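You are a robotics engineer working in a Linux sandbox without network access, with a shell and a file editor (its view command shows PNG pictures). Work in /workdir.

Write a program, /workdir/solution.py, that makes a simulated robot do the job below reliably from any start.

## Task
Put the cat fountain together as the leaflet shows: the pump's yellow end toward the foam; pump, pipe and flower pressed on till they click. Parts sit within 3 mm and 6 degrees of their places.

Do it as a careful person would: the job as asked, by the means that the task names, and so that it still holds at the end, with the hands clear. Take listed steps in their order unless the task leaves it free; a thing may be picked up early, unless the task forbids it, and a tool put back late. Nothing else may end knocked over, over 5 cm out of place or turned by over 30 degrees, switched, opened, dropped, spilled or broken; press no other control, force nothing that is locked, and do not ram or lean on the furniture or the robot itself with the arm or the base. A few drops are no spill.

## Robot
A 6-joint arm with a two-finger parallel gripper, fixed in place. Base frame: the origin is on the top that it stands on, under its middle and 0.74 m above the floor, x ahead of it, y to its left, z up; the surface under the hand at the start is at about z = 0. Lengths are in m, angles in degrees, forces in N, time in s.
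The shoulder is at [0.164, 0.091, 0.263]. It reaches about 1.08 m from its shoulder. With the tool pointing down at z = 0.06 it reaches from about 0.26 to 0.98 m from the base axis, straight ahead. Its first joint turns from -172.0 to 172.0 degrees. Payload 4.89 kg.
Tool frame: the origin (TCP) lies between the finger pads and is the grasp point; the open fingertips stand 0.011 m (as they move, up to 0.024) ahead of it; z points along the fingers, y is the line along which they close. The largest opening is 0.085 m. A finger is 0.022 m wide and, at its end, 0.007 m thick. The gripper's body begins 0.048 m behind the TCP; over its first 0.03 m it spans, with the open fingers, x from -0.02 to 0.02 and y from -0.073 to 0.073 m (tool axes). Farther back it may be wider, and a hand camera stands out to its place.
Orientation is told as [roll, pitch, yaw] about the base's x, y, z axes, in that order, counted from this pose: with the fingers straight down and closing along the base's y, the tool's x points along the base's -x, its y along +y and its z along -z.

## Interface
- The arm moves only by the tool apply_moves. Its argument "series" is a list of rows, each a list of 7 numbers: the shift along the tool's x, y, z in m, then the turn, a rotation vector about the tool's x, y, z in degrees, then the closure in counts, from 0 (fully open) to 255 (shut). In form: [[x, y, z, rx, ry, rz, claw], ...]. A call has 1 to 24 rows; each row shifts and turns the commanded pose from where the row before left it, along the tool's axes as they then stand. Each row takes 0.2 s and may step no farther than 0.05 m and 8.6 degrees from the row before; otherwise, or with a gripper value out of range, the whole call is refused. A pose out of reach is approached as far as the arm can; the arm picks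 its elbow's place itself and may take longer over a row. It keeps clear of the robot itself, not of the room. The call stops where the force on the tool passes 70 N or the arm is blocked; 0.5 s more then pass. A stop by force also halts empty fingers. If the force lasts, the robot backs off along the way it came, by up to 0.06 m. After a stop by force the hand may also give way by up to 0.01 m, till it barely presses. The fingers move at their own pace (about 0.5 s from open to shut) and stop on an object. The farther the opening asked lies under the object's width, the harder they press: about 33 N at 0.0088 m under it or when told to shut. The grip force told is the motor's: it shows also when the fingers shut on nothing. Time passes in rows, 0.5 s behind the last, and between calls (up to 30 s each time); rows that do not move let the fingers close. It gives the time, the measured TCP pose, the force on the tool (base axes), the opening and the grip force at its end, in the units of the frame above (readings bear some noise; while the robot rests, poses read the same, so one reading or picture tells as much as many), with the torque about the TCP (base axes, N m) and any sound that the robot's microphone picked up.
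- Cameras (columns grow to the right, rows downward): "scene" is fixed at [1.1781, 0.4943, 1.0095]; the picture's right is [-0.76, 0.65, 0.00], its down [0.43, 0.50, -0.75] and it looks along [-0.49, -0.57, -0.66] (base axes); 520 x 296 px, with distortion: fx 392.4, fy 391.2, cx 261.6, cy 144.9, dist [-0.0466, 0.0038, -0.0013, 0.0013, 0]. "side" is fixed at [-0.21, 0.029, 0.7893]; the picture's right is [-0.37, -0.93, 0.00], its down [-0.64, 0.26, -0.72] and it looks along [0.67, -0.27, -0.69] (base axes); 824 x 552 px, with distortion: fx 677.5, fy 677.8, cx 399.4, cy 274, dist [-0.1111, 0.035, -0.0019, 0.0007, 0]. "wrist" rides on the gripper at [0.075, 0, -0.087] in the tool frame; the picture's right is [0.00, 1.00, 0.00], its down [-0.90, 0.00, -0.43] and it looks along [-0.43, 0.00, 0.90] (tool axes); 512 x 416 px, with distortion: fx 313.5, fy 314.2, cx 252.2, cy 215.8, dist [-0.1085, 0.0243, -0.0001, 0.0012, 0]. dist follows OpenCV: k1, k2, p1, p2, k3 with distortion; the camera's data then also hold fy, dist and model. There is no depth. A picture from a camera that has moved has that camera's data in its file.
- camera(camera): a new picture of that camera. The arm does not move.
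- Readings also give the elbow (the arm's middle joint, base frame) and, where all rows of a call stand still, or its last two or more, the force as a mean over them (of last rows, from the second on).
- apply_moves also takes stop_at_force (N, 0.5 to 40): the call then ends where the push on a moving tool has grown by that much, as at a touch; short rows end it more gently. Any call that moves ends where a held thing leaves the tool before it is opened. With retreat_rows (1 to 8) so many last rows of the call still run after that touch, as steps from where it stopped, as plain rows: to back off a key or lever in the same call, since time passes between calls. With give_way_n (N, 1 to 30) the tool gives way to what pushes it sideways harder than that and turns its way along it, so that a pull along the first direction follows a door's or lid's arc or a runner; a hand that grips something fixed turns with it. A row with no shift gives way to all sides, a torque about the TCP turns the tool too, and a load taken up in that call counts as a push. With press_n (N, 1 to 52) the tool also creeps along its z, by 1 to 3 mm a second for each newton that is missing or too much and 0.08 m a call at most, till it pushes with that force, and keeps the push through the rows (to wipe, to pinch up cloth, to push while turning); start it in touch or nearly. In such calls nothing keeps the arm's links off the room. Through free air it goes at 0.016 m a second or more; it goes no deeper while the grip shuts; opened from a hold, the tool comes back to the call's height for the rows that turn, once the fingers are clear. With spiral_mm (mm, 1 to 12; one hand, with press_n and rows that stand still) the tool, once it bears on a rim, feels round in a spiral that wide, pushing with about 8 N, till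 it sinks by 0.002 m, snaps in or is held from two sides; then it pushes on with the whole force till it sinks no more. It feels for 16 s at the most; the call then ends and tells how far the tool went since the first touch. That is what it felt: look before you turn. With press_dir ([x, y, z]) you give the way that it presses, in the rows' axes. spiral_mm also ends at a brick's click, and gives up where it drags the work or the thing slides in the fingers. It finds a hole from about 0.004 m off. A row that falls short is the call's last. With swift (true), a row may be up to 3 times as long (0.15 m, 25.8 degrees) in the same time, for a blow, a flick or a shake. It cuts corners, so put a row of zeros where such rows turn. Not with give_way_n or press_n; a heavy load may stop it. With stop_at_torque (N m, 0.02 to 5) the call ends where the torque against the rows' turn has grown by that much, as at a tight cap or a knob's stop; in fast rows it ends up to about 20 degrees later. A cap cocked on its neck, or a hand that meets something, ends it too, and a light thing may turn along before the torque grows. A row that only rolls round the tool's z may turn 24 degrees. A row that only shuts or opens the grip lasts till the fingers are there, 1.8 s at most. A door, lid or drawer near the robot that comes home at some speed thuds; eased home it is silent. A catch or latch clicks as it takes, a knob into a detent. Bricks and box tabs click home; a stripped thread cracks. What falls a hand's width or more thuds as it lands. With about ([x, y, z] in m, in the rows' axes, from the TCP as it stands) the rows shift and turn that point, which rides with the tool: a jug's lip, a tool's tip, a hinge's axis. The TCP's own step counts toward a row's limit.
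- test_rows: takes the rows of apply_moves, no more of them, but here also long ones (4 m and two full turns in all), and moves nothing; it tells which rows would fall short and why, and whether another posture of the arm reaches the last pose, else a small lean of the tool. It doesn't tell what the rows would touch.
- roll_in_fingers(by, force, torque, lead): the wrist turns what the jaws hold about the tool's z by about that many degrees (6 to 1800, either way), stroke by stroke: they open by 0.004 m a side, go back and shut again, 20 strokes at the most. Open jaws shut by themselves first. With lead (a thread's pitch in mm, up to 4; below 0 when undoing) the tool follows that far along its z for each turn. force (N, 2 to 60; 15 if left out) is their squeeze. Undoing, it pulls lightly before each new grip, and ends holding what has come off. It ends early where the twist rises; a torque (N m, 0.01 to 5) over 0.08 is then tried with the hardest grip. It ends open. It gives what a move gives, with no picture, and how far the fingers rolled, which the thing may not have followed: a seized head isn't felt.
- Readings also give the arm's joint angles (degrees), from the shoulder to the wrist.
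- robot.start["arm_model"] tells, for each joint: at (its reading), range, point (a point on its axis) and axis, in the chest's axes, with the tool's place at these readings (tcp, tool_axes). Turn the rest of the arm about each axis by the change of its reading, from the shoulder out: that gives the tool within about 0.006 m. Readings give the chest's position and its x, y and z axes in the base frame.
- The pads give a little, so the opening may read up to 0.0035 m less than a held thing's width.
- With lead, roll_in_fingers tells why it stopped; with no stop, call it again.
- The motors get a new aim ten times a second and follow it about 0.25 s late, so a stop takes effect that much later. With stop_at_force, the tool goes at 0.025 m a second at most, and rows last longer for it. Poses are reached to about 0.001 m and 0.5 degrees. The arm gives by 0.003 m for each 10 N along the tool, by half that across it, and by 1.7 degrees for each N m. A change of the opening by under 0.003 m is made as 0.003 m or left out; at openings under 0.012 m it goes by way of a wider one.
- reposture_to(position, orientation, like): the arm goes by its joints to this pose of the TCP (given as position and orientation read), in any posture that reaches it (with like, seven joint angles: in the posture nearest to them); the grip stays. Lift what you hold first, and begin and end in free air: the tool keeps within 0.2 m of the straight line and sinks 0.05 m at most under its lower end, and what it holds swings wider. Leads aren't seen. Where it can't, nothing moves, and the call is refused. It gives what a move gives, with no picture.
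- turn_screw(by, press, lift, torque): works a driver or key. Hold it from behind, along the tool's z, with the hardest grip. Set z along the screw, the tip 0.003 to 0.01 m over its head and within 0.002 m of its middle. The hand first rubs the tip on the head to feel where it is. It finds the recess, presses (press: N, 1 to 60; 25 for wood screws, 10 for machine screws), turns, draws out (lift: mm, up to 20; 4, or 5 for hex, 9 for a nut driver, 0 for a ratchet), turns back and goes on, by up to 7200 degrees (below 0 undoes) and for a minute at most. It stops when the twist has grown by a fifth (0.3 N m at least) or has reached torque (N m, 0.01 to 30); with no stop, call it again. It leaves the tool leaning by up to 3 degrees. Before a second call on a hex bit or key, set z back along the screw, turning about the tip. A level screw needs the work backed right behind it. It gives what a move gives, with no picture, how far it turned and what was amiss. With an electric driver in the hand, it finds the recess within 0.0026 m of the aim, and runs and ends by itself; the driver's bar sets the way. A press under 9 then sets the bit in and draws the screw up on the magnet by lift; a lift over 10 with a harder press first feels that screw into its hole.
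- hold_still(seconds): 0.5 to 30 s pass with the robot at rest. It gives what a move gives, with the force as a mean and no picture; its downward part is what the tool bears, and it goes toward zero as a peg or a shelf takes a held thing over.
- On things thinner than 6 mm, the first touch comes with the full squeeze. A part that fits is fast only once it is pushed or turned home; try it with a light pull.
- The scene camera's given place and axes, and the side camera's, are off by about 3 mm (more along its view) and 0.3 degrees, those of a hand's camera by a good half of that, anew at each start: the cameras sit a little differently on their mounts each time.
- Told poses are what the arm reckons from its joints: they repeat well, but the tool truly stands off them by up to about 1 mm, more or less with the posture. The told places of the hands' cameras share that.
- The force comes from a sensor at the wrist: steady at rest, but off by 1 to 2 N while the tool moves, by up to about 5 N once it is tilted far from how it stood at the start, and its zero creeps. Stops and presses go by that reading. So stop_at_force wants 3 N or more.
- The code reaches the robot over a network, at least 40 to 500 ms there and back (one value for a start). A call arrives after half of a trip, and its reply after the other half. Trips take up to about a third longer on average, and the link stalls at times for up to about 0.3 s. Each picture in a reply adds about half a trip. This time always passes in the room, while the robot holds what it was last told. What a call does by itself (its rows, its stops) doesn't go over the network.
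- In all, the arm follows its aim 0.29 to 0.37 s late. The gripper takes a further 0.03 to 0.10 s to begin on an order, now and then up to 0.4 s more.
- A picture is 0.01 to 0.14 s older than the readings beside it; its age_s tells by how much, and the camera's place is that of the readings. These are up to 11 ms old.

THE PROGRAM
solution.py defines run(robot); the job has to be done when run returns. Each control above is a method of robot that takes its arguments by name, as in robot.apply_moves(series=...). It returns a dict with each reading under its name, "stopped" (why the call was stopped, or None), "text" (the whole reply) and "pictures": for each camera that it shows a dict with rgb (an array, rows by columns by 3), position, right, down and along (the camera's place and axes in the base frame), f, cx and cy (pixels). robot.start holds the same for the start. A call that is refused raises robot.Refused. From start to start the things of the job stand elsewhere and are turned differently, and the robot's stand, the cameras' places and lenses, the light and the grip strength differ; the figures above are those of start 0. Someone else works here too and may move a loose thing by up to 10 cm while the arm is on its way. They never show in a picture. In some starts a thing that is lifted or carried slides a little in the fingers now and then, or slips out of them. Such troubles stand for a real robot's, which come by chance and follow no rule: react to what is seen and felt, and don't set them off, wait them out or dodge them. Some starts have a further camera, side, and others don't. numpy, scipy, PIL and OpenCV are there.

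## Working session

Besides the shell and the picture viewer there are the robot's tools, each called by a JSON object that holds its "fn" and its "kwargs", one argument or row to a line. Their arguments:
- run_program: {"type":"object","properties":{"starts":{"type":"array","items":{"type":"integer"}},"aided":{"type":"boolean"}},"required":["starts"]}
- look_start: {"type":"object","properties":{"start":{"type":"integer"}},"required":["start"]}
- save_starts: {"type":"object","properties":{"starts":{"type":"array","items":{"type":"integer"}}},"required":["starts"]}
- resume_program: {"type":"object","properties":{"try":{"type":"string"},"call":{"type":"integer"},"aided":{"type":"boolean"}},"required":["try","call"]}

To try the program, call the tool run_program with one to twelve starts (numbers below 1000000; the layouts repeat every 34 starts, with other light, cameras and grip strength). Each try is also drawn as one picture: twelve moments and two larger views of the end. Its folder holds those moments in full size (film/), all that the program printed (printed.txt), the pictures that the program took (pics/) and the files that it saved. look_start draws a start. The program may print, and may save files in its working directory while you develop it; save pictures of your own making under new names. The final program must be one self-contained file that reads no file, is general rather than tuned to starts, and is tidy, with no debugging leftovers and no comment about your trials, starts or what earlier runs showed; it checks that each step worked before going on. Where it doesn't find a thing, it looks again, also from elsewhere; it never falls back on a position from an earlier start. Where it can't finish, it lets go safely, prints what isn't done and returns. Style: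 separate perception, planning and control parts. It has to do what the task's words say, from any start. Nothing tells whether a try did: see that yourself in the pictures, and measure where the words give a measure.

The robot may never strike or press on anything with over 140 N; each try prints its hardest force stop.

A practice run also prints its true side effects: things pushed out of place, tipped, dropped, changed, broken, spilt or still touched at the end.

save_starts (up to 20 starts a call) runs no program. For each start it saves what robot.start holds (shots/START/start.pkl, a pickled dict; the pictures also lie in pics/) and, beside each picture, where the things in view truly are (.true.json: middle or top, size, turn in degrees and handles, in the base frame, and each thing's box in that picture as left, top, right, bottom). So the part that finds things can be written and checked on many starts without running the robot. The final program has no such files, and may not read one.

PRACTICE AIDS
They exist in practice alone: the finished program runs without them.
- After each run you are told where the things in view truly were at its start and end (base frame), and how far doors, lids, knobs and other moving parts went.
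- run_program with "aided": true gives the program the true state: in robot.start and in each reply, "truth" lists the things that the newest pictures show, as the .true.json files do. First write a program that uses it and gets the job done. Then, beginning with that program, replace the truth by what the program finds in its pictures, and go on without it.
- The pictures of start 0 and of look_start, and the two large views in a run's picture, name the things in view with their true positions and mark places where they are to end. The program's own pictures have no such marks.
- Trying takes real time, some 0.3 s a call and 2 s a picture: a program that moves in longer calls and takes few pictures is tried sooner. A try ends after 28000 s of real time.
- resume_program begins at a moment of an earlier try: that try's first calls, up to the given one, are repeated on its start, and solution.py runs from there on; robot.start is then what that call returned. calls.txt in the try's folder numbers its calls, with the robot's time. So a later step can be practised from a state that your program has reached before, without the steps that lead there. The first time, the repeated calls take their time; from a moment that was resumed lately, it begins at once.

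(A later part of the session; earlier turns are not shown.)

```bash
cd /workdir/dev; cat src/a3_fit.py src/a4a_find.py
```

```text
# ======================================================================================
# Perception: pictures and edge fitting
# ======================================================================================

def ramp(values, start, end):
    return np.clip((values - start) / (end - start), 0.0, 1.0)


def surroundings(channel):
    """The median over a wide patch round each pixel."""
    coarse = ndimage.median_filter(channel[4::8, 4::8], 13, mode="reflect")
    return cv2.resize(coarse, channel.shape[::-1])


def hues(rgb):
    """The logarithms of red over green, of blue over green, and of green."""
    logs = np.log(cv2.GaussianBlur(rgb, (0, 0), 0.7) + 6)
    return logs[..., 0] - logs[..., 1], logs[..., 2] - logs[..., 1], logs[..., 1]


def colour_cast(pictures):
    """How much redder and bluer than usual the mostly beige room looks in some pictures, the teal bowl aside."""
    red, blue, light = np.hstack([np.reshape(hues(rgb), (3, -1)) for rgb in pictures])
    plain = (light >= min(3.8, np.median(light))) & (red > -0.25)
    return (np.median(red[plain]) - 0.06, np.median(blue[plain]) + 0.175) if plain.any() else (0.0, 0.0)


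def colour_maps(rgb, cast):
    """How well each pixel fits each colour, judged against the beige of the table."""
    red, blue, light = hues(rgb)
    red, blue = red - cast[0], blue - cast[1]
    table = (red > 0) & (red < 0.22) & (blue > -0.42) & (blue < -0.11) & (light > 3.8)
    usual = [np.median(channel[table]) for channel in (red, blue, light)] if table.mean() > 0.05 else (0.09, -0.24, 5.0)
    red, blue, light = red - usual[0], blue - usual[1], light - usual[2]
    red_around, blue_around = surroundings(red), surroundings(blue)
    neutral = ramp(red, -0.3, -0.2) * ramp(light, -1.5, -1.0)
    grey = ramp(blue - blue_around, 0.03, 0.08) * neutral
    glaring = ramp(blue, 0.08, 0.14) * ramp(light, 0.35, 0.05)  # black plastic that mirrors a lamp
    green = ramp(red, -0.03, -0.1) * ramp(blue, 0.2, 0.1) * ramp(red, -0.4, -0.3)
    yellow = ramp(blue, -0.06, -0.15) * ramp(blue - 0.5 * light, -0.12, -0.3) * ramp(red + 0.15 * blue, 0.2, 0.1)
    return [ramp(red, -0.14, -0.3) * ramp(blue, 0.5, 0.38),
            ramp(blue, 0.28, 0.42) * ramp(red, -0.1, -0.2),
            yellow * (1 - 0.7 * green),
            green,
            np.maximum(ramp(light, -0.2, -0.6), glaring) * ramp(red, -0.4, -0.25),
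            ramp(blue, 0.03, 0.1) * neutral,
            grey,
            np.maximum(grey, ramp(light - surroundings(light), -0.2, -0.5)),
            ramp(np.hypot(red - red_around, np.maximum(blue - blue_around, 0.4 * (blue_around - blue))), 0.12, 0.06)
            * ramp(np.hypot(red_around, 0.5 * blue_around), 0.16, 0.11)]


def vivid(rgb):
    """The picture with its hues made stronger, so that grey stands out on beige."""
    logs = np.log(cv2.GaussianBlur(rgb, (0, 0), 0.7) + 20)
    return rgb + 200 * (logs - logs.mean(axis=2, keepdims=True))


def told_camera(picture):
    axes = np.column_stack([picture["right"], picture["down"], picture["along"]])
    return pose(Rotation.from_matrix(axes).as_matrix(), picture["position"])


class View:
    """A picture and its camera's pose. The hand camera's also knows where the hand was."""

    def __init__(self, picture, camera, tool=None, opening=None, cast=None):
        self.camera, self.tool, self.opening, self.cast = camera, tool, opening, cast
        self.focal = np.array([picture["f"], picture.get("fy", picture["f"])])
        self.centre = np.array([picture["cx"], picture["cy"]])
        self.lens = np.array(picture.get("dist", np.zeros(5)), float)
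        self.rgb = np.asarray(picture["rgb"], np.float32)
        self.size = np.array(self.rgb.shape[1::-1])
        self.vivid = vivid(self.rgb)
        smooth = cv2.GaussianBlur(self.vivid, (0, 0), 0.8)
        self.slopes = [cv2.Sobel(smooth, cv2.CV_32F, dx, 1 - dx, scale=0.125) for dx in (1, 0)]
        steepness = np.sqrt((self.slopes[0] ** 2 + self.slopes[1] ** 2).mean(axis=2))
        self.grain = max(0.4, float(np.percentile(steepness, 40)))
        self.explained, self.ignored = np.zeros((0, 3)), None

    @cached_property
    def colours(self):
        return colour_maps(self.rgb, self.cast or colour_cast([self.rgb]))

    def blockers(self, solids=()):
        """These solids of the room, and the hand if the camera rides on it, in the camera's frame."""
        to_camera = inverse(self.camera)
        hand = [] if self.tool is None else [solid.at(self.tool) for solid in hand_solids(self.opening)]
        return [solid.at(to_camera) for solid in hand + list(solids)]

    def pixels(self, points):
        """Where points given in the camera's frame show."""
        flat = np.clip(points[..., :2] / np.maximum(points[..., 2:], 1e-6), -1.5, 1.5)
        x, y = flat[..., 0], flat[..., 1]
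        k1, k2, p1, p2, k3 = self.lens
        r2 = x * x + y * y
        gain = 1 + r2 * (k1 + r2 * (k2 + r2 * k3))
        bent = np.stack([x * gain + 2 * p1 * x * y + p2 * (r2 + 2 * x * x),
                         y * gain + p1 * (r2 + 2 * y * y) + 2 * p2 * x * y], axis=-1)
        return self.centre + self.focal * bent

    def project(self, points):
        return self.pixels(moved(inverse(self.camera), points))

    def contains(self, pixels, margin=2):
        return ((pixels >= margin) & (pixels <= self.size - 1 - margin)).all(axis=-1) & self.heeds(pixels)

    def heeds(self, pixels):
        if self.ignored is None:
            return np.ones(pixels.shape[:-1], bool)
        at = np.rint(np.clip(pixels, 0, self.size - 1)).astype(int)
        return ~self.ignored[at[..., 1], at[..., 0]]

    def without(self, points):
        """A copy that ignores what shows close to these points of the camera's frame."""
        view, away = copy.copy(self), np.ones(self.rgb.shape[:2], bool)
        at = np.rint(self.pixels(points)).astype(int)
        away[at[:, 1], at[:, 0]] = False
        view.explained, view.ignored = points, ndimage.distance_transform_edt(away) < 3
        return view


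def lookup(image, pixels):
    return cv2.remap(image, pixels.astype(np.float32), None, cv2.INTER_LINEAR, borderMode=cv2.BORDER_REPLICATE)


# A shape in a view: place(x) is its pose in the camera's frame for the unknowns x,
# and the blockers are solids in that frame which may stand in the way.
Sight = namedtuple("Sight", "view shape place blockers")
Fit = namedtuple("Fit", "x score count")


class EdgeScan:
    """Edge strength across every visible sample, and how the unknowns would move it."""

    STEP = 0.5

    def __init__(self, sights, x, sigma, reach):
        self.offsets = np.arange(-reach, reach + 0.01, self.STEP)
        scans = [self._scan(sight, x, sigma) for sight in sights]
        strength, heeded, self.slope, self.weight, self.points = (np.concatenate(column) for column in zip(*scans))
        before, middle, after = strength[:, :-2], strength[:, 1:-1], strength[:, 2:]
        self.strength = strength * heeded
        self.peaks = np.where((middle > before) & (middle >= after), self.strength[:, 1:-1], 0.0)
        bend = np.minimum(before - 2 * middle + after, -1e-9)
        self.peak_at = self.offsets[1:-1] + self.STEP * np.clip(0.5 * (before - after) / bend, -0.5, 0.5)

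    def _scan(self, sight, x, sigma):
        view, place = sight.view, sight.place(x)
        index, points = sight.shape.visible(place, sight.blockers)
        pixels = view.pixels(moved(place, points))
        inside = view.contains(pixels)
        samples, points, pixels = sight.shape.samples[index[inside]], points[inside], pixels[inside]
        if not len(points):
            return *np.zeros((2, 0, len(self.offsets))), np.zeros((0, len(x))), np.zeros(0), points
        along = unit(view.pixels(moved(place, points + 1e-4 * samples[:, 3:6])) - pixels)
        across = np.c_[-along[:, 1], along[:, 0]]
        slope = np.column_stack([
            ((view.pixels(moved(sight.place(x + 0.01 * step), points)) - pixels) * across).sum(axis=1) / 0.01
            for step in np.diag(sigma)])
        line = pixels[:, None] + self.offsets[None, :, None] * across[:, None]
        gx, gy = (sum(lookup(image, line + side * along[:, None]) for side in (-1.0, 0.0, 1.0)) / 3
                  for image in view.slopes)
        normal = gx * across[:, :1, None] + gy * across[:, 1:, None]
        tangent = gx * along[:, :1, None] + gy * along[:, 1:, None]
        steep = np.sqrt(np.maximum(0.0, (normal ** 2 - 2 * tangent ** 2).mean(axis=2)))
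        steep[normal.sum(axis=2) * samples[:, 13:14] > 0] *= 0.25
        steep = np.maximum(0.0, steep - view.grain)
        strength = steep / (steep + 2.0 + 2 * view.grain)
        if samples[:, 15].any():
            teal = np.maximum(*(lookup(view.colours[TEAL], line + beyond * across[:, None]) for beyond in (2.5, 4.0)))
            strength *= 1 - 0.8 * teal * samples[:, 15:16]
        return strength, view.heeds(line), slope, samples[:, 14], moved(place, points)

    def guesses(self, start, keep=6):
        """The best of many trial steps (in units of sigma), spread over the prior."""
        trials = start + np.random.default_rng(0).uniform(-2, 2, (2500, len(start)))
        some = np.linspace(0, len(self.weight) - 1, min(400, len(self.weight))).astype(int)
        width = self.offsets[-1] / 8 / self.STEP
        broad = ndimage.gaussian_filter1d(ndimage.maximum_filter1d(self.strength[some], int(width) + 1), width / 2)
        at = np.rint((trials @ self.slope[some].T - self.offsets[0]) / self.STEP).astype(int)
        within = (at >= 0) & (at < len(self.offsets))
        scores = (broad[np.arange(len(some)), np.clip(at, 0, len(self.offsets) - 1)] * within) @ self.weight[some]
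        return trials[np.argsort(-scores)[:keep]]

    def _match(self, step, width):
        miss = self.peak_at - (self.slope @ step)[:, None]
        merit = self.peaks * np.exp(-0.5 * (miss / width) ** 2)
        rows, best = np.arange(len(merit)), merit.argmax(axis=1)
        return miss[rows, best], merit[rows, best] * self.weight

    def settle(self, step, prior, widths, slack):
        """Robust least squares from a first step; gives the step and its score."""
        for width in widths:
            miss, merit = self._match(step, width * slack)
            merit = 0.3 * merit / slack ** 2
            stiffness = self.slope.T @ (self.slope * merit[:, None]) + np.eye(len(step))
            step = step + np.linalg.solve(stiffness, self.slope.T @ (merit * miss) + prior - step)
        return step, self._match(step, 0.8 * slack)[1].sum() / self.weight.sum()


def fit_edges(sights, sigma, reach=16.0, slack=1.0):
    """The unknowns x, expected within sigma of zero, that best lay the shapes on the pictures.

    Edges are sought up to reach pixels away, and may miss the shapes by about slack pixels.
    """
    sigma, x = np.asarray(sigma, float), np.zeros(len(sigma))
    for stage, span in enumerate((reach, 5.0 * slack, 3.0 * slack)):
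        scan = EdgeScan(sights, x, sigma, span)
        if len(scan.weight) < 12:
            return Fit(0 * x, 0.0, 0)
        prior, steps, widths = -x / sigma, [0 * x], (1.5, 1.0, 0.8, 0.7, 0.7)
        if stage == 0 and reach > 5 * slack:
            steps, widths = steps + list(scan.guesses(prior)), (3.0, 2.5, 2.0) + widths
        results = [scan.settle(step, prior, widths, slack) for step in steps]
        step, score = max(results, key=lambda result: result[1] - 0.002 * ((result[0] - prior) ** 2).sum())
        x = x + step * sigma
    return Fit(x, score, len(scan.weight))


# ======================================================================================
# Perception: finding things
# ======================================================================================

Found = namedtuple("Found", "pose score")


def colour_match(means):
    return np.prod([0.2 + 0.8 * mean for mean in means], axis=0)


def colours_seen(view, shape, where, solids=()):
    """How well the picture has the shape's colours at this pose, from 0.2 or less up to 1."""
    means, blockers = [], view.blockers(solids) + [own.at(inverse(view.camera) @ where) for own in shape.solids]
    if shape.turned:
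        where = where @ turn(Z, heading(-(inverse(where) @ view.camera)[:2, 3]))
    for colour, spots in shape.patches(where):
        points = moved(inverse(view.camera) @ where, spots)
        pixels = view.pixels(points)
        hidden = np.any([solid.hides(points) & (solid.gaps(points) > 0.001) for solid in blockers], axis=0)
        shows = view.contains(pixels) & ~hidden
        means.append(lookup(view.colours[colour], pixels[None, shows]).mean() if shows.any() else 0.6)
    return float(colour_match(means))


def refit(view, shape, guess, sigma, solids=(), pivot=None, reach=12.0, slack=1.0):
    """The pose near the guess that fits the picture; sigma is told along and about the pivot's axes."""
    pivot = pose(position=guess[:3, 3]) if pivot is None else pivot
    before, after = inverse(view.camera) @ pivot, inverse(pivot) @ guess
    sight = Sight(view, shape, lambda x: before @ nudge(x) @ after, view.blockers(solids))
    fit = fit_edges([sight], sigma, reach, slack)
    return Found(pivot @ nudge(fit.x) @ after, fit.score)


def share_seen(view, shape, where, solids=()):
    """How much of a shape's outline at this pose is in the picture and not hidden."""
    place = inverse(view.camera) @ where
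    points = shape.visible(place, view.blockers(solids))[1]
    return view.contains(view.pixels(moved(place, points))).sum() / max(1, len(shape.visible(place)[0]))


def plainness(view, shape, where, solids=()):
    """How far the colours, and the share of the outline that shows, bear out a fit."""
    return min(1.0, share_seen(view, shape, where, solids) / 0.6) * colours_seen(view, shape, where, solids)


def recognise(view, kind, guess, solids, slide=0.005, twist=6.0, reach=12.0):
    """The pose of a part that lies on the table near the guess. The score also counts its plainness."""
    middle, rolls = Thing(kind, guess).middle(), kind is FLOWER and abs(guess[2, 2]) < 0.5
    pivot = flat_pose(*middle[:2], heading(guess[:2, 2]), middle[2])
    sigma = (slide, slide, 0.0004, 8.0 if rolls else 0.2, 0.2, twist)
    where, score = refit(view, kind.shape, guess, sigma, solids, pivot, reach, 1.5 if kind.shape.turned else 1.0)
    return Found(where, score * plainness(view, kind.shape, where, solids))


class Overhead:
    """A picture redrawn on level planes as if seen from above, to slide the shapes over."""

    DIRECTIONS, UNSEEN = 8, 0.3

    def __init__(self, view, centre, half_width, cell, solids=()):
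        self.view, self.cell, self.solids, self.layers = view, cell, solids, {}
        steps = np.arange(-half_width, half_width, 4 * cell)
        points = np.stack(np.meshgrid(centre[0] + steps, centre[1] + steps, [0.02]), axis=-1).reshape(-1, 3)
        seen = moved(inverse(view.camera), points)
        shows = view.contains(view.pixels(seen)) & (seen[:, 2] > 0)
        low, high = (points[shows].min(axis=0), points[shows].max(axis=0)) if shows.any() else (points[0], points[0])
        self.xs, self.ys = (np.arange(low[axis], high[axis] + 2 * cell, cell) for axis in (0, 1))
        columns, rows = np.meshgrid(*(np.arange(0.0, size, 4) + 1.5 for size in view.size))
        rays = np.stack([columns, rows], axis=-1).reshape(-1, 1, 2)
        lens = np.array([[view.focal[0], 0, view.centre[0]], [0, view.focal[1], view.centre[1]], [0, 0, 1]])
        rays = np.c_[cv2.undistortPoints(rays, lens, view.lens)[:, 0], np.ones(len(rays))]
        rays *= (view.camera[2, 3] / np.maximum(-rays @ view.camera[2, :3], 0.05))[:, None]
        hidden = np.any([solid.hides(rays) for solid in view.blockers(solids)] or [np.zeros(len(rays))], axis=0)
        self.open = cv2.resize(1 - hidden.reshape(rows.shape).astype(np.float32), tuple(map(int, view.size)))

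    def layer(self, z):
        """Maps of the edges by direction, and of the colours, on the plane nearest to this height."""
        level = round(z / (2 * self.cell))
        if level not in self.layers:
            points = np.stack(np.meshgrid(self.xs, self.ys, [level * 2 * self.cell]), axis=-1)[:, :, 0]
            pixels = self.view.project(points)
            shows = (self.view.contains(pixels, 3) & (lookup(self.open, pixels) > 0.9)).astype(np.float32)
            image = cv2.GaussianBlur(lookup(self.view.vivid, pixels), (0, 0), 0.8)
            gx, gy = (cv2.Sobel(image, cv2.CV_32F, dx, 1 - dx, scale=0.125) for dx in (1, 0))
            xx, xy, yy = ((a * b).mean(axis=2) for a, b in ((gx, gx), (gx, gy), (gy, gy)))
            edges = []
            for angle in np.arange(self.DIRECTIONS) * 2 * np.pi / self.DIRECTIONS:
                normal = (xx + yy) / 2 - float(np.cos(angle)) * (xx - yy) / 2 - float(np.sin(angle)) * xy
                steep = np.maximum(0, np.sqrt(np.maximum(0, 5 * normal - 4 * (xx + yy))) - self.view.grain)
                edges.append(cv2.GaussianBlur(steep / (steep + 2.0 + 2 * self.view.grain), (0, 0), 0.9))
            edges = [edge - 0.5 * across for edge, across in zip(edges, np.roll(edges, self.DIRECTIONS // 2, axis=0))]
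            colours = [lookup(colour, pixels) for colour in self.view.colours]
            self.layers[level] = [shows * (chart - self.UNSEEN / 2) for chart in edges + colours]
        return self.layers[level]

    def _mean(self, points, charts):
        """For every cell, the mean of the charts at these offsets from it."""
        total = np.zeros((len(self.ys), len(self.xs)), np.float32)
        height, width = total.shape
        for (x, y, z), chart in zip(points, charts):
            dx, dy = round(x / self.cell), round(y / self.cell)
            if abs(dx) < width and abs(dy) < height:
                total[max(0, -dy):height - max(0, dy), max(0, -dx):width - max(0, dx)] += \
                    self.layer(z)[chart][max(0, dy):height + min(0, dy), max(0, dx):width + min(0, dx)]
        return total / len(points) + self.UNSEEN / 2

    def candidates(self, kind, rest, count):
        """The likeliest poses of a kind that lies in this rest pose."""
        index, points = kind.shape.visible(POINTING_DOWN @ shift(z=-0.6) @ rest)
        samples = kind.shape.samples[index]
        some = np.searchsorted(np.cumsum(samples[:, 14]), (np.arange(64) + 0.5) / 64 * samples[:, 14].sum())
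        radius = np.linalg.norm(moved(rest, points)[:, :2], axis=1).max()
        period = kind.period if rest[2, 2] > 0.99 else 360
        yaws = np.linspace(0, period, int(period / np.clip(np.degrees(2.5 * self.cell / radius), 3, 12)), False)
        scores = []
        for yaw in yaws:
            place = turn(Z, yaw) @ rest
            along = samples[some, 3:6] @ place[:3, :3].T
            charts = np.rint(heading(along.T) / 180 * self.DIRECTIONS).astype(int) % self.DIRECTIONS
            colours = [self._mean(moved(place, spots), [self.DIRECTIONS + colour] * len(spots))
                       for colour, spots in kind.shape.patches(rest)]
            scores.append(self._mean(moved(place, points[some]), charts) * colour_match(colours))
        scores = np.array(scores)
        peaks = np.argwhere((scores == ndimage.maximum_filter(scores, (5, 9, 9), mode=("wrap", "nearest", "nearest")))
                            & (scores > max(0.05, 0.5 * scores.max())))
        peaks = peaks[np.argsort(-scores[tuple(peaks.T)])[:count]]
        return [flat_pose(self.xs[x], self.ys[y], yaws[yaw]) @ rest for yaw, y, x in peaks]

    def find(self, kind, count=4, rests=None):
        """Sightings of a kind on the table, the best first."""
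        found = [recognise(self.view, kind, guess, self.solids, 1.7 * self.cell, 4.2, 8.0)
                 for rest in rests or kind.rests[:1] for guess in self.candidates(kind, rest, count)]
        return sorted(found, key=lambda sighting: -sighting.score)
```

```bash
cd /workdir/dev; cat src/a4b_eye.py
```

```text
# ======================================================================================
# Perception: the record of the room
# ======================================================================================

class Room:
    """What is known of the things on the table, and of the one in the hand."""

    def __init__(self, bowl, leaflet):
        self.bowl, self.leaflet = bowl, leaflet
        self.loose, self.seated = [], {}
        self.held, self.hold = None, None
        self.fallen = set()
        self.berth = 0.012  # the extra distance that is kept from the leaflet

    def rests(self, kind):
        """The ways in which a kind may lie now."""
        return kind.rests + (kind.tumbles if kind in self.fallen else [])

    def fountain(self):
        return [self.bowl] + list(self.seated.values())

    def move_fountain(self, bowl_pose):
        before, self.bowl.pose = inverse(self.bowl.pose), levelled(bowl_pose)
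        for thing in self.seated.values():
            thing.pose = self.bowl.pose @ before @ thing.pose

    def seat(self, step):
        """Where a step's part belongs: square with the bowl, and centred by the part that takes it."""
        seat = self.bowl.pose @ step.seat
        for base in STEPS:
            if base.name == step.base:
                seat[:2, 3] = (self.seated[base.name].pose @ inverse(base.seat) @ step.seat)[:2, 3]
        return seat

    def unseat(self, step, where):
        """Takes back a step whose part is not in its place after all, so that it is fetched again from this pose."""
        thing = self.seated.pop(step.name)
        thing.pose, thing.perched = where, True
        self.loose.append(thing)

    def is_seat(self, step, where):
        """Whether a step's part at this pose is in its place, or only lacks the press that makes it click."""
        error = inverse(nearest_variant(step.kind, self.bowl.pose @ step.seat, where)) @ where
        points = outline_points(step.kind)
        rise = (moved(error, points) - points)[:, 2].max()
        return (np.linalg.norm(error[:2, 3]) < 0.0028 and turn_between(error, np.eye(4)) < 5
                and rise < (0.0045 if step.kind.knob else 0.0035))

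    def missing(self):
        """The kinds of the parts whose places are not known."""
        kinds = [step.kind for step in STEPS if step.name not in self.seated]
        for thing in self.loose + ([self.held] if self.held else []):
            kinds.remove(thing.kind)
        return kinds

    def fixtures(self):
        """The leaflet, the wall behind it and the wall of the corner to its left."""
        walls = Solid.box((-3, 0.08, 0), (3, 1, 3)), Solid.box((-3, -3, 0), (-0.72, 1, 3))
        return ([solid.at(self.leaflet.pose, self.berth) for solid in LEAFLET.shape.solids]
                + [wall.at(self.leaflet.pose) for wall in walls])

    def obstacles(self, but=None):
        """The solids to keep clear of. Loose things get a margin, a slim one if a perched part is to be taken."""
        margin = 0.001 if but and but.perched else 0.004
        solids = self.fixtures() + [solid for thing in self.fountain() if thing is not but for solid in thing.solids()]
        return solids + [solid.at(thing.pose, margin) for thing in self.loose if thing is not but
                         for solid in thing.kind.shape.solids]

    def screens(self, but=None):
        """The solids that can hide something."""
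        things = [self.leaflet] + self.fountain() + self.loose + ([self.held] if self.held else [])
        stand = [solid.at(np.eye(4), 0.005) for solid in STAND]
        return stand + [solid for thing in things if thing is not but for solid in thing.solids()]

    def cells(self, size):
        """Points of the table in front of the leaflet, as far as the arm reaches."""
        grid = np.array(list(itertools.product(np.arange(-0.56, 0.57, size), np.arange(-0.7, 0.01, size), [0.0])))
        grid = moved(self.leaflet.pose, grid)
        radius = np.linalg.norm(grid[:, :2] - SHOULDER[:2], axis=1)
        return grid[(radius > 0.17) & (radius < 1.08)]

    def spots(self):
        """Places to put a part down: well inside the table."""
        cells = self.cells(0.05)
        x, y, _ = moved(inverse(self.leaflet.pose), cells).T
        return cells[(np.abs(x) < 0.34) & (y > -0.61) & (y < -0.15), :2]

    def has_space_for(self, thing, but=None):
        """Whether a thing could lie there: on the table, and not where another one is."""
        x, y = (inverse(self.leaflet.pose) @ thing.pose)[:2, 3]
        footprint = moved(thing.pose, outline_points(thing.kind))[:, :2]
        footprint += 0.003 * unit(thing.middle()[:2] - footprint)  # it may touch another
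        points = np.array([(*point, z, 0.0) for point in footprint for z in (0.002, 0.006)])
        others = [solid for other in self.fountain() + self.loose if other is not but for solid in other.solids()]
        return abs(x) < 0.65 and -0.8 < y < 0.08 and Bodies(STAND + others).gap(points) > -0.0015

    def gap_round(self, thing):
        """How near a part is to the nearest other known thing; below zero if it would lie in it."""
        points = moved(thing.pose, outline_points(thing.kind))
        others = [solid for other in self.fountain() + self.loose if other is not thing for solid in other.solids()]
        return Bodies(others).gap(np.c_[points, np.zeros(len(points))])

    def could_be_missing(self, sightings):
        """Those of some (score, thing) pairs that may show a missing part: trays first, as others may lie on them."""
        for score, thing in sorted(sightings, key=lambda sighting: (not sighting[1].kind.tray, -sighting[0])):
            if score > 0.7 * thing.kind.plain and thing.kind in self.missing() and self.has_space_for(thing):
                yield score, thing

    def admit(self, sightings, margin):
        """Records the best sightings of the missing parts, as far as they are plain by this margin."""
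        for score, thing in self.could_be_missing(sightings):
            if score > thing.kind.plain + margin:
                self.loose.append(thing)

    def hunches(self, sightings):
        """A few faint sightings that are worth a closer look."""
        things = []
        for _, thing in self.could_be_missing(sightings):
            if not any(map(thing.is_like, things)):
                things.append(thing)
        return things[:5]


def find_landmarks(views):
    """The bowl and the leaflet that stands behind it, as things; None if either does not show."""
    bowls = [found for view in views for found in Overhead(view, (0.3, 0.0), 1.0, 0.004, STAND).find(BOWL)]
    bowl = max(bowls, key=lambda found: found.score, default=Found(np.eye(4), 0.0))
    leaflet = Found(np.eye(4), 0.0)
    for view in views:
        for found in Overhead(view, bowl.pose[:2, 3], 0.9, 0.008).find(LEAFLET, 10):
            x, y = (inverse(found.pose) @ bowl.pose)[:2, 3]
            if abs(x) < 0.5 and -0.7 < y < -0.12 and inverse(found.pose)[1, 3] < -0.25 and found.score > leaflet.score:
                leaflet = found
    log("landmarks", bowl.score, leaflet.score, off_truth(BOWL, bowl.pose))  #dev
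    if bowl.score < 0.22 or leaflet.score < 0.3:
        return None
    return Thing(BOWL, levelled(bowl.pose)), Thing(LEAFLET, levelled(leaflet.pose))


def calibrate(views, thing, solids):
    """How the hand camera's place is to be corrected, and a thing's pose, from views all round the thing."""
    def sight(view):
        return Sight(view, thing.kind.shape,
                     lambda x: inverse(view.camera @ nudge(x[3:])) @ thing.pose @ flat_pose(*x[:3]),
                     view.blockers(solids))

    fit = fit_edges([sight(view) for view in views], (0.003, 0.003, 1.5, 0.002, 0.002, 0.003, 0.2, 0.2, 0.2), 12.0)
    return nudge(fit.x[3:]), Found(thing.pose @ flat_pose(*fit.x[:3]), fit.score)


def measure_leaflet(views, room):
    """The leaflet's pose from pictures that each show a piece of its outline."""
    def sight(view):
        return Sight(view, LEAFLET.shape, lambda x: inverse(view.camera) @ room.leaflet.pose @ flat_pose(*x),
                     view.blockers(room.screens(room.leaflet)))

    fit = fit_edges([sight(view) for view in views], (0.01, 0.01, 1.0), 24.0, 1.5)
    log("leaflet", fit.x * (1e3, 1e3, 1), fit.score, fit.count)  #dev
    return room.leaflet.pose @ flat_pose(*fit.x) if fit.score > 0.6 and fit.count > 30 else room.leaflet.pose


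def spot_parts(view, room, centre):
    """Sightings of the missing parts round a point, as (score, thing) pairs."""
    overhead = Overhead(view, centre, 0.45, 0.002, room.screens())
    sightings = [(found.score, Thing(kind, found.pose)) for kind in set(room.missing())
                 for found in overhead.find(kind, 4, room.rests(kind))]
    log("spot", [(t.kind.name, round(float(s), 2), off_truth(t.kind, t.pose)) for s, t in sightings if s > 0.75 * t.kind.plain])  #dev
    return sightings


def unexplained(view, room):
    """The view without those edges of the known things that show, so that they cannot pass for a missing part's."""
    sights = [Sight(view, thing.kind.shape, lambda x, thing=thing: inverse(view.camera) @ thing.pose,
                    view.blockers(room.screens(thing))) for thing in room.fountain() + room.loose]
    scan = EdgeScan(sights, np.zeros(1), np.ones(1), 2.5)
    return view.without(scan.points[ndimage.binary_opening(scan.peaks.max(axis=1) > 0.4, np.ones(5))])


def contradiction(view, shape, where):
    """How many explained edges show where the shape would hide them, for each edge of its own."""
    place = inverse(view.camera) @ where
    behind = view.explained + 0.012 * unit(view.explained)
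    hidden = np.any([solid.at(place, -0.002).hides(behind) for solid in shape.solids], axis=0)
    return hidden.sum() / max(1, len(shape.visible(place)[0]))


def spot_perched(view, room, kind, centre, half_width):
    """Sightings of a fallen part on or against another thing, as (score, thing) pairs."""
    cell = 0.003 if kind.large else 0.002
    searches = [(Overhead(view, centre, half_width, cell, STAND + room.leaflet.solids()), 0.006)]
    if kind.tray or "filter holder" in room.seated:
        searches.append((Overhead(view, room.bowl.pose[:2, 3], 0.12 + kind.radius, cell), 0.06))
    things = [Thing(kind, guess, perched=True) for overhead, height in searches
              for rest in room.rests(kind) + kind.leans
              for guess in overhead.candidates(kind.anywhere, raised(rest, height), 3)]
    things = [thing for thing in things if room.gap_round(thing) < 0.02]
    rough = sorted((measure_perched([view], room, thing, restarts=False) for thing in things), key=lambda f: -f.score)
    found = [measure_perched([view], room, Thing(kind, where)) for where, _ in rough[:5]]
    log("perched", [(round(float(s), 2), off_truth(kind, p), round(p[2, 3] * 1e3), round(angle_between(p[:3, 2], Z))) for p, s in found if s > 0.15])  #dev
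    return [(score, Thing(kind, where, perched=True)) for where, score in found]


def settle_perched(views, room, sightings):
    """The thing that some sightings show, going by pictures from several sides; None if they come to nothing."""
    guesses = [guess for _, guess in sorted(sightings, key=lambda sighting: -sighting[0])[:10]]
    fits = sorted((measure_perched(views, room, guess) for guess in guesses), key=lambda found: -found.score)
    log("examined", [(round(float(s), 2), off_truth(guesses[0].kind, p), round(p[2, 3] * 1e3), round(angle_between(p[:3, 2], Z)), round(room.gap_round(Thing(guesses[0].kind, p)) * 1e3)) for p, s in fits[:5]])  #dev
    things = [Thing(guesses[0].kind, where, perched=True) for where, score in fits if score > 0.3]
    return next((thing for thing in things if -0.005 < room.gap_round(thing) < 0.02), None)


def settle_fallen(views, room, sighted):
    """How a fallen part lies, which one picture cannot tell for sure: as a thing, or None if it does not show."""
    kind = sighted.kind
    overheads = [Overhead(view, sighted.middle(), 0.03 + kind.radius, 0.0015, room.screens()) for view in views]
    guesses = [Thing(kind, found.pose) for overhead in overheads for rest in room.rests(kind)
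               for found in overhead.find(kind, 2, [rest])[:1]]
    scores = [measure_perched(views, room, guess, 0.0012, restarts=False).score for guess in guesses]
    score, thing = max(zip(scores, guesses), key=lambda sighting: sighting[0], default=(0.0, sighted))
    askew = measure_perched(views, room, thing)
    log("fallen", kind.name, sorted({(round(float(s), 2), round(angle_between(g.pose[:3, 2], Z))) for s, g in zip(scores, guesses)})[::-1][:7], off_truth(kind, thing.pose), "askew", askew.score, distance(askew.pose, thing.pose) * 1e3, turn_between(askew.pose, thing.pose))  #dev
    if askew.score > score + 0.12:
        score, thing = askew.score, Thing(kind, askew.pose, perched=True)
    return thing if score > 0.7 * kind.plain else None


def measure_perched(views, room, thing, doubt=0.016, restarts=True):
    """As measure_askew, but the score also counts the colours, and what the part shows and hides."""
    shape, screens = thing.kind.anywhere.shape, [solid.at(shift(z=-doubt / 2)) for solid in room.screens(thing)]
    where, score = measure_askew(views, thing, screens, doubt, restarts)
    return Found(where, score * np.mean([plainness(view, shape, where, screens)
                                         / (1 + 8 * contradiction(view, shape, where)) for view in views]))


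def measure_lying(view, room, thing):
    """A loose part's pose from a close picture. Nearby fits compete, as it may have been nudged or turned."""
    if thing.perched:
        log("lying perched", measure_perched([view], room, thing, 0.006, False).score, off_truth(thing.kind, measure_perched([view], room, thing, 0.006, False).pose))  #dev
        return measure_perched([view], room, thing, 0.006, restarts=False)
    kind, screens = thing.kind, room.screens(thing)
    best = recognise(view, kind, thing.pose, screens)
    rests = kind.rests if best.score < 0.5 and not kind.tumbles else [kind.rest_like(thing.pose)]
    for found in Overhead(view, thing.pose[:2, 3], 0.16, 0.0015, screens).find(kind, 3, rests):
        possible = distance(found.pose, thing.pose) < 0.13 and room.has_space_for(Thing(kind, found.pose), thing)
        if possible and found.score > best.score + 0.05:
            upright = abs(found.pose[2, 2]) > 0.99
            best = found._replace(pose=nearest_variant(kind, found.pose, thing.pose)) if upright else found
    log("lying", kind.name, best.score, off_truth(kind, best.pose), distance(best.pose, thing.pose) * 1e3)  #dev
    return best


def measure_held(view, room, expected):
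    """The pose of the part in the fingers, and whether it has slid from where it is expected.

    Depth is hard to see, so each freer account has to earn its freedom by a better fit.
    """
    thing, closing = room.held, view.tool[:3, 1]
    shape = thing.kind.shape
    if thing.kind.soft:
        across = abs(closing @ expected[:3, 1]) > 0.7
        shape = foam_shape(width=view.opening) if across else foam_shape(thickness=view.opening)
    level = unit(cross(closing, -Z))
    pads = moved(view.tool, (0.0, 0.0, tip_reach(room.hold.width) - PAD))
    pivot = pose(np.column_stack([level, closing, cross(level, closing)]), pads)
    swing = 0.03 if thing.kind.large else 0.08
    accounts = (((0.001, 0.0007, 0.0004, 0.3, 0.6, 0.6), 9.0, 0.0),      # held fast
                ((0.0007, 0.0007, 0.0004, 0.3, 4.0, 0.6), 24.0, swing),  # swung about the line of the jaws
                ((0.0007, 0.0007, 0.0004, 0.3, 0.6, 5.0), 20.0, 0.06),   # twisted about the vertical
                ((0.0007, 0.0007, 0.005, 0.4, 1.0, 4.0), 30.0, 0.07),    # sagged under its weight
                ((0.004, 0.001, 0.005, 1.5, 8.0, 4.0), 30.0, 0.15))      # pushed askew
    screens = room.screens(thing)
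    fits = [refit(view, shape, expected, sigma, screens, pivot, reach, 1.6) for sigma, reach, _ in accounts]
    best = int(np.argmax([found.score - handicap for found, (*_, handicap) in zip(fits, accounts)]))
    if fits[best].score < 0.35:
        guesses = [pivot @ turn(Y, angle) @ inverse(pivot) @ expected for angle in range(-90, 91, 10)]
        sigma = (0.004, 0.0007, 0.004, 0.4, 4.0, 1.0)
        swung = max((refit(view, shape, guess, sigma, screens, pivot, 30.0, 1.6) for guess in guesses),
                    key=lambda found: found.score * share_seen(view, shape, found.pose, screens))
        log("far swing", swung.score, fits[best].score, (inverse(pivot) @ swung.pose @ inverse(expected) @ pivot)[:3, 3] * 1e3, rotation_vector(inverse(pivot) @ swung.pose @ inverse(expected) @ pivot))  #dev
        if swung.score > max(0.35, fits[best].score + 0.15):
            return swung, True
    c = inverse(pivot) @ fits[best].pose @ inverse(expected) @ pivot  #dev
    log("held", thing.kind.name, ["fast", "slid-swung", "slid-twist", "slid-sag", "slid-free"][best], c[:3, 3] * 1e3, rotation_vector(c), np.array([f.score for f in fits]))  #dev
    return fits[best], best > 0


def measure_fountain(view, room, guess, rough=False):
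    """The bowl's pose, judged by all that is in it too; None where too little of it shows.

    A mere strip of the rim tells little, so it only trims the guess, unless that is rough.
    """
    before = inverse(view.camera) @ guess
    change = guess @ inverse(room.bowl.pose)

    def sight(thing):
        after = inverse(room.bowl.pose) @ thing.pose
        others = [solid.at(change) for other in room.fountain() if other is not thing for solid in other.solids()]
        others += room.held.solids() if room.held else []
        return Sight(view, thing.kind.shape, lambda x: before @ flat_pose(*x) @ after, view.blockers(others))

    sights = [sight(thing) for thing in room.fountain()]
    fit = fit_edges(sights, (0.0007, 0.0007, 0.3, 0.0003), 4.0)
    if rough or fit.count > 250:
        fit = fit_edges(sights, (0.003, 0.003, 1.5, 0.0003), 12.0)
    log("fountain", fit.x * [1e3, 1e3, 1, 1e3], fit.score, fit.count, off_truth(BOWL, guess @ flat_pose(*fit.x[:3])))  #dev
    return Found(guess @ flat_pose(*fit.x[:3]), fit.score) if fit.count >= 70 else None


def find_fountain(view, room):
    """The bowl's pose after it has been moved; None if it does not show."""
    cover = room.seated.get("dish", room.bowl)
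    rest = shift(z=cover.pose[2, 3])
    overhead = Overhead(view, cover.pose[:2, 3], 0.25, 0.002, room.held.solids() if room.held else [])
    guesses = [levelled(guess) @ turn(Z, yaw) for guess in overhead.candidates(cover.kind, rest, 3) for yaw in (0, 180)]
    found = [measure_fountain(view, room, guess, True) for guess in guesses if turn_between(guess, room.bowl.pose) < 90]
    return max(filter(None, found), default=None,
               key=lambda sighting: sighting.score + 0.15 * (distance(sighting.pose, room.bowl.pose) < 0.008))


def measure_flat(view, room, thing, seat):
    """The pose of a part that lies flat on its seat."""
    sigma = (0.0015, 0.0015, 0.0003, 0.1, 0.1, min(5.0, np.degrees(0.0025 / thing.kind.radius)))
    where, score = refit(view, thing.kind.shape, seat, sigma, room.screens(thing), reach=16.0, slack=1.3)
    return Found(raised(levelled(where), seat[2, 3]), score)


def measure_askew(views, thing, screens, doubt=0.006, restarts=True):
    """The pose of a part that may lean on something, with its edges up to about this far higher or lower."""
    pivot, lean = pose(position=thing.middle()), min(20.0, np.degrees(doubt / thing.kind.radius))
    level_axes = thing.pose[:3, np.argsort(np.abs(thing.pose[2, :3]))[:2]].T

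    def fit_from(tilted):
        after = tilted @ inverse(pivot) @ thing.pose
        sights = [Sight(view, thing.kind.shape, lambda x, eye=inverse(view.camera): eye @ pivot @ nudge(x) @ after,
                        view.blockers(screens)) for view in views]
        fit = fit_edges(sights, (0.003, 0.003, doubt / 3, lean / 3, lean / 3, 4.0), 16.0, 1.3)
        return Found(pivot @ nudge(fit.x) @ after, fit.score)

    tilts = [np.eye(4)] + [turn(axis, angle) for axis in level_axes for angle in (lean, -lean) if restarts]
    return max(map(fit_from, tilts), key=lambda found: found.score)
```

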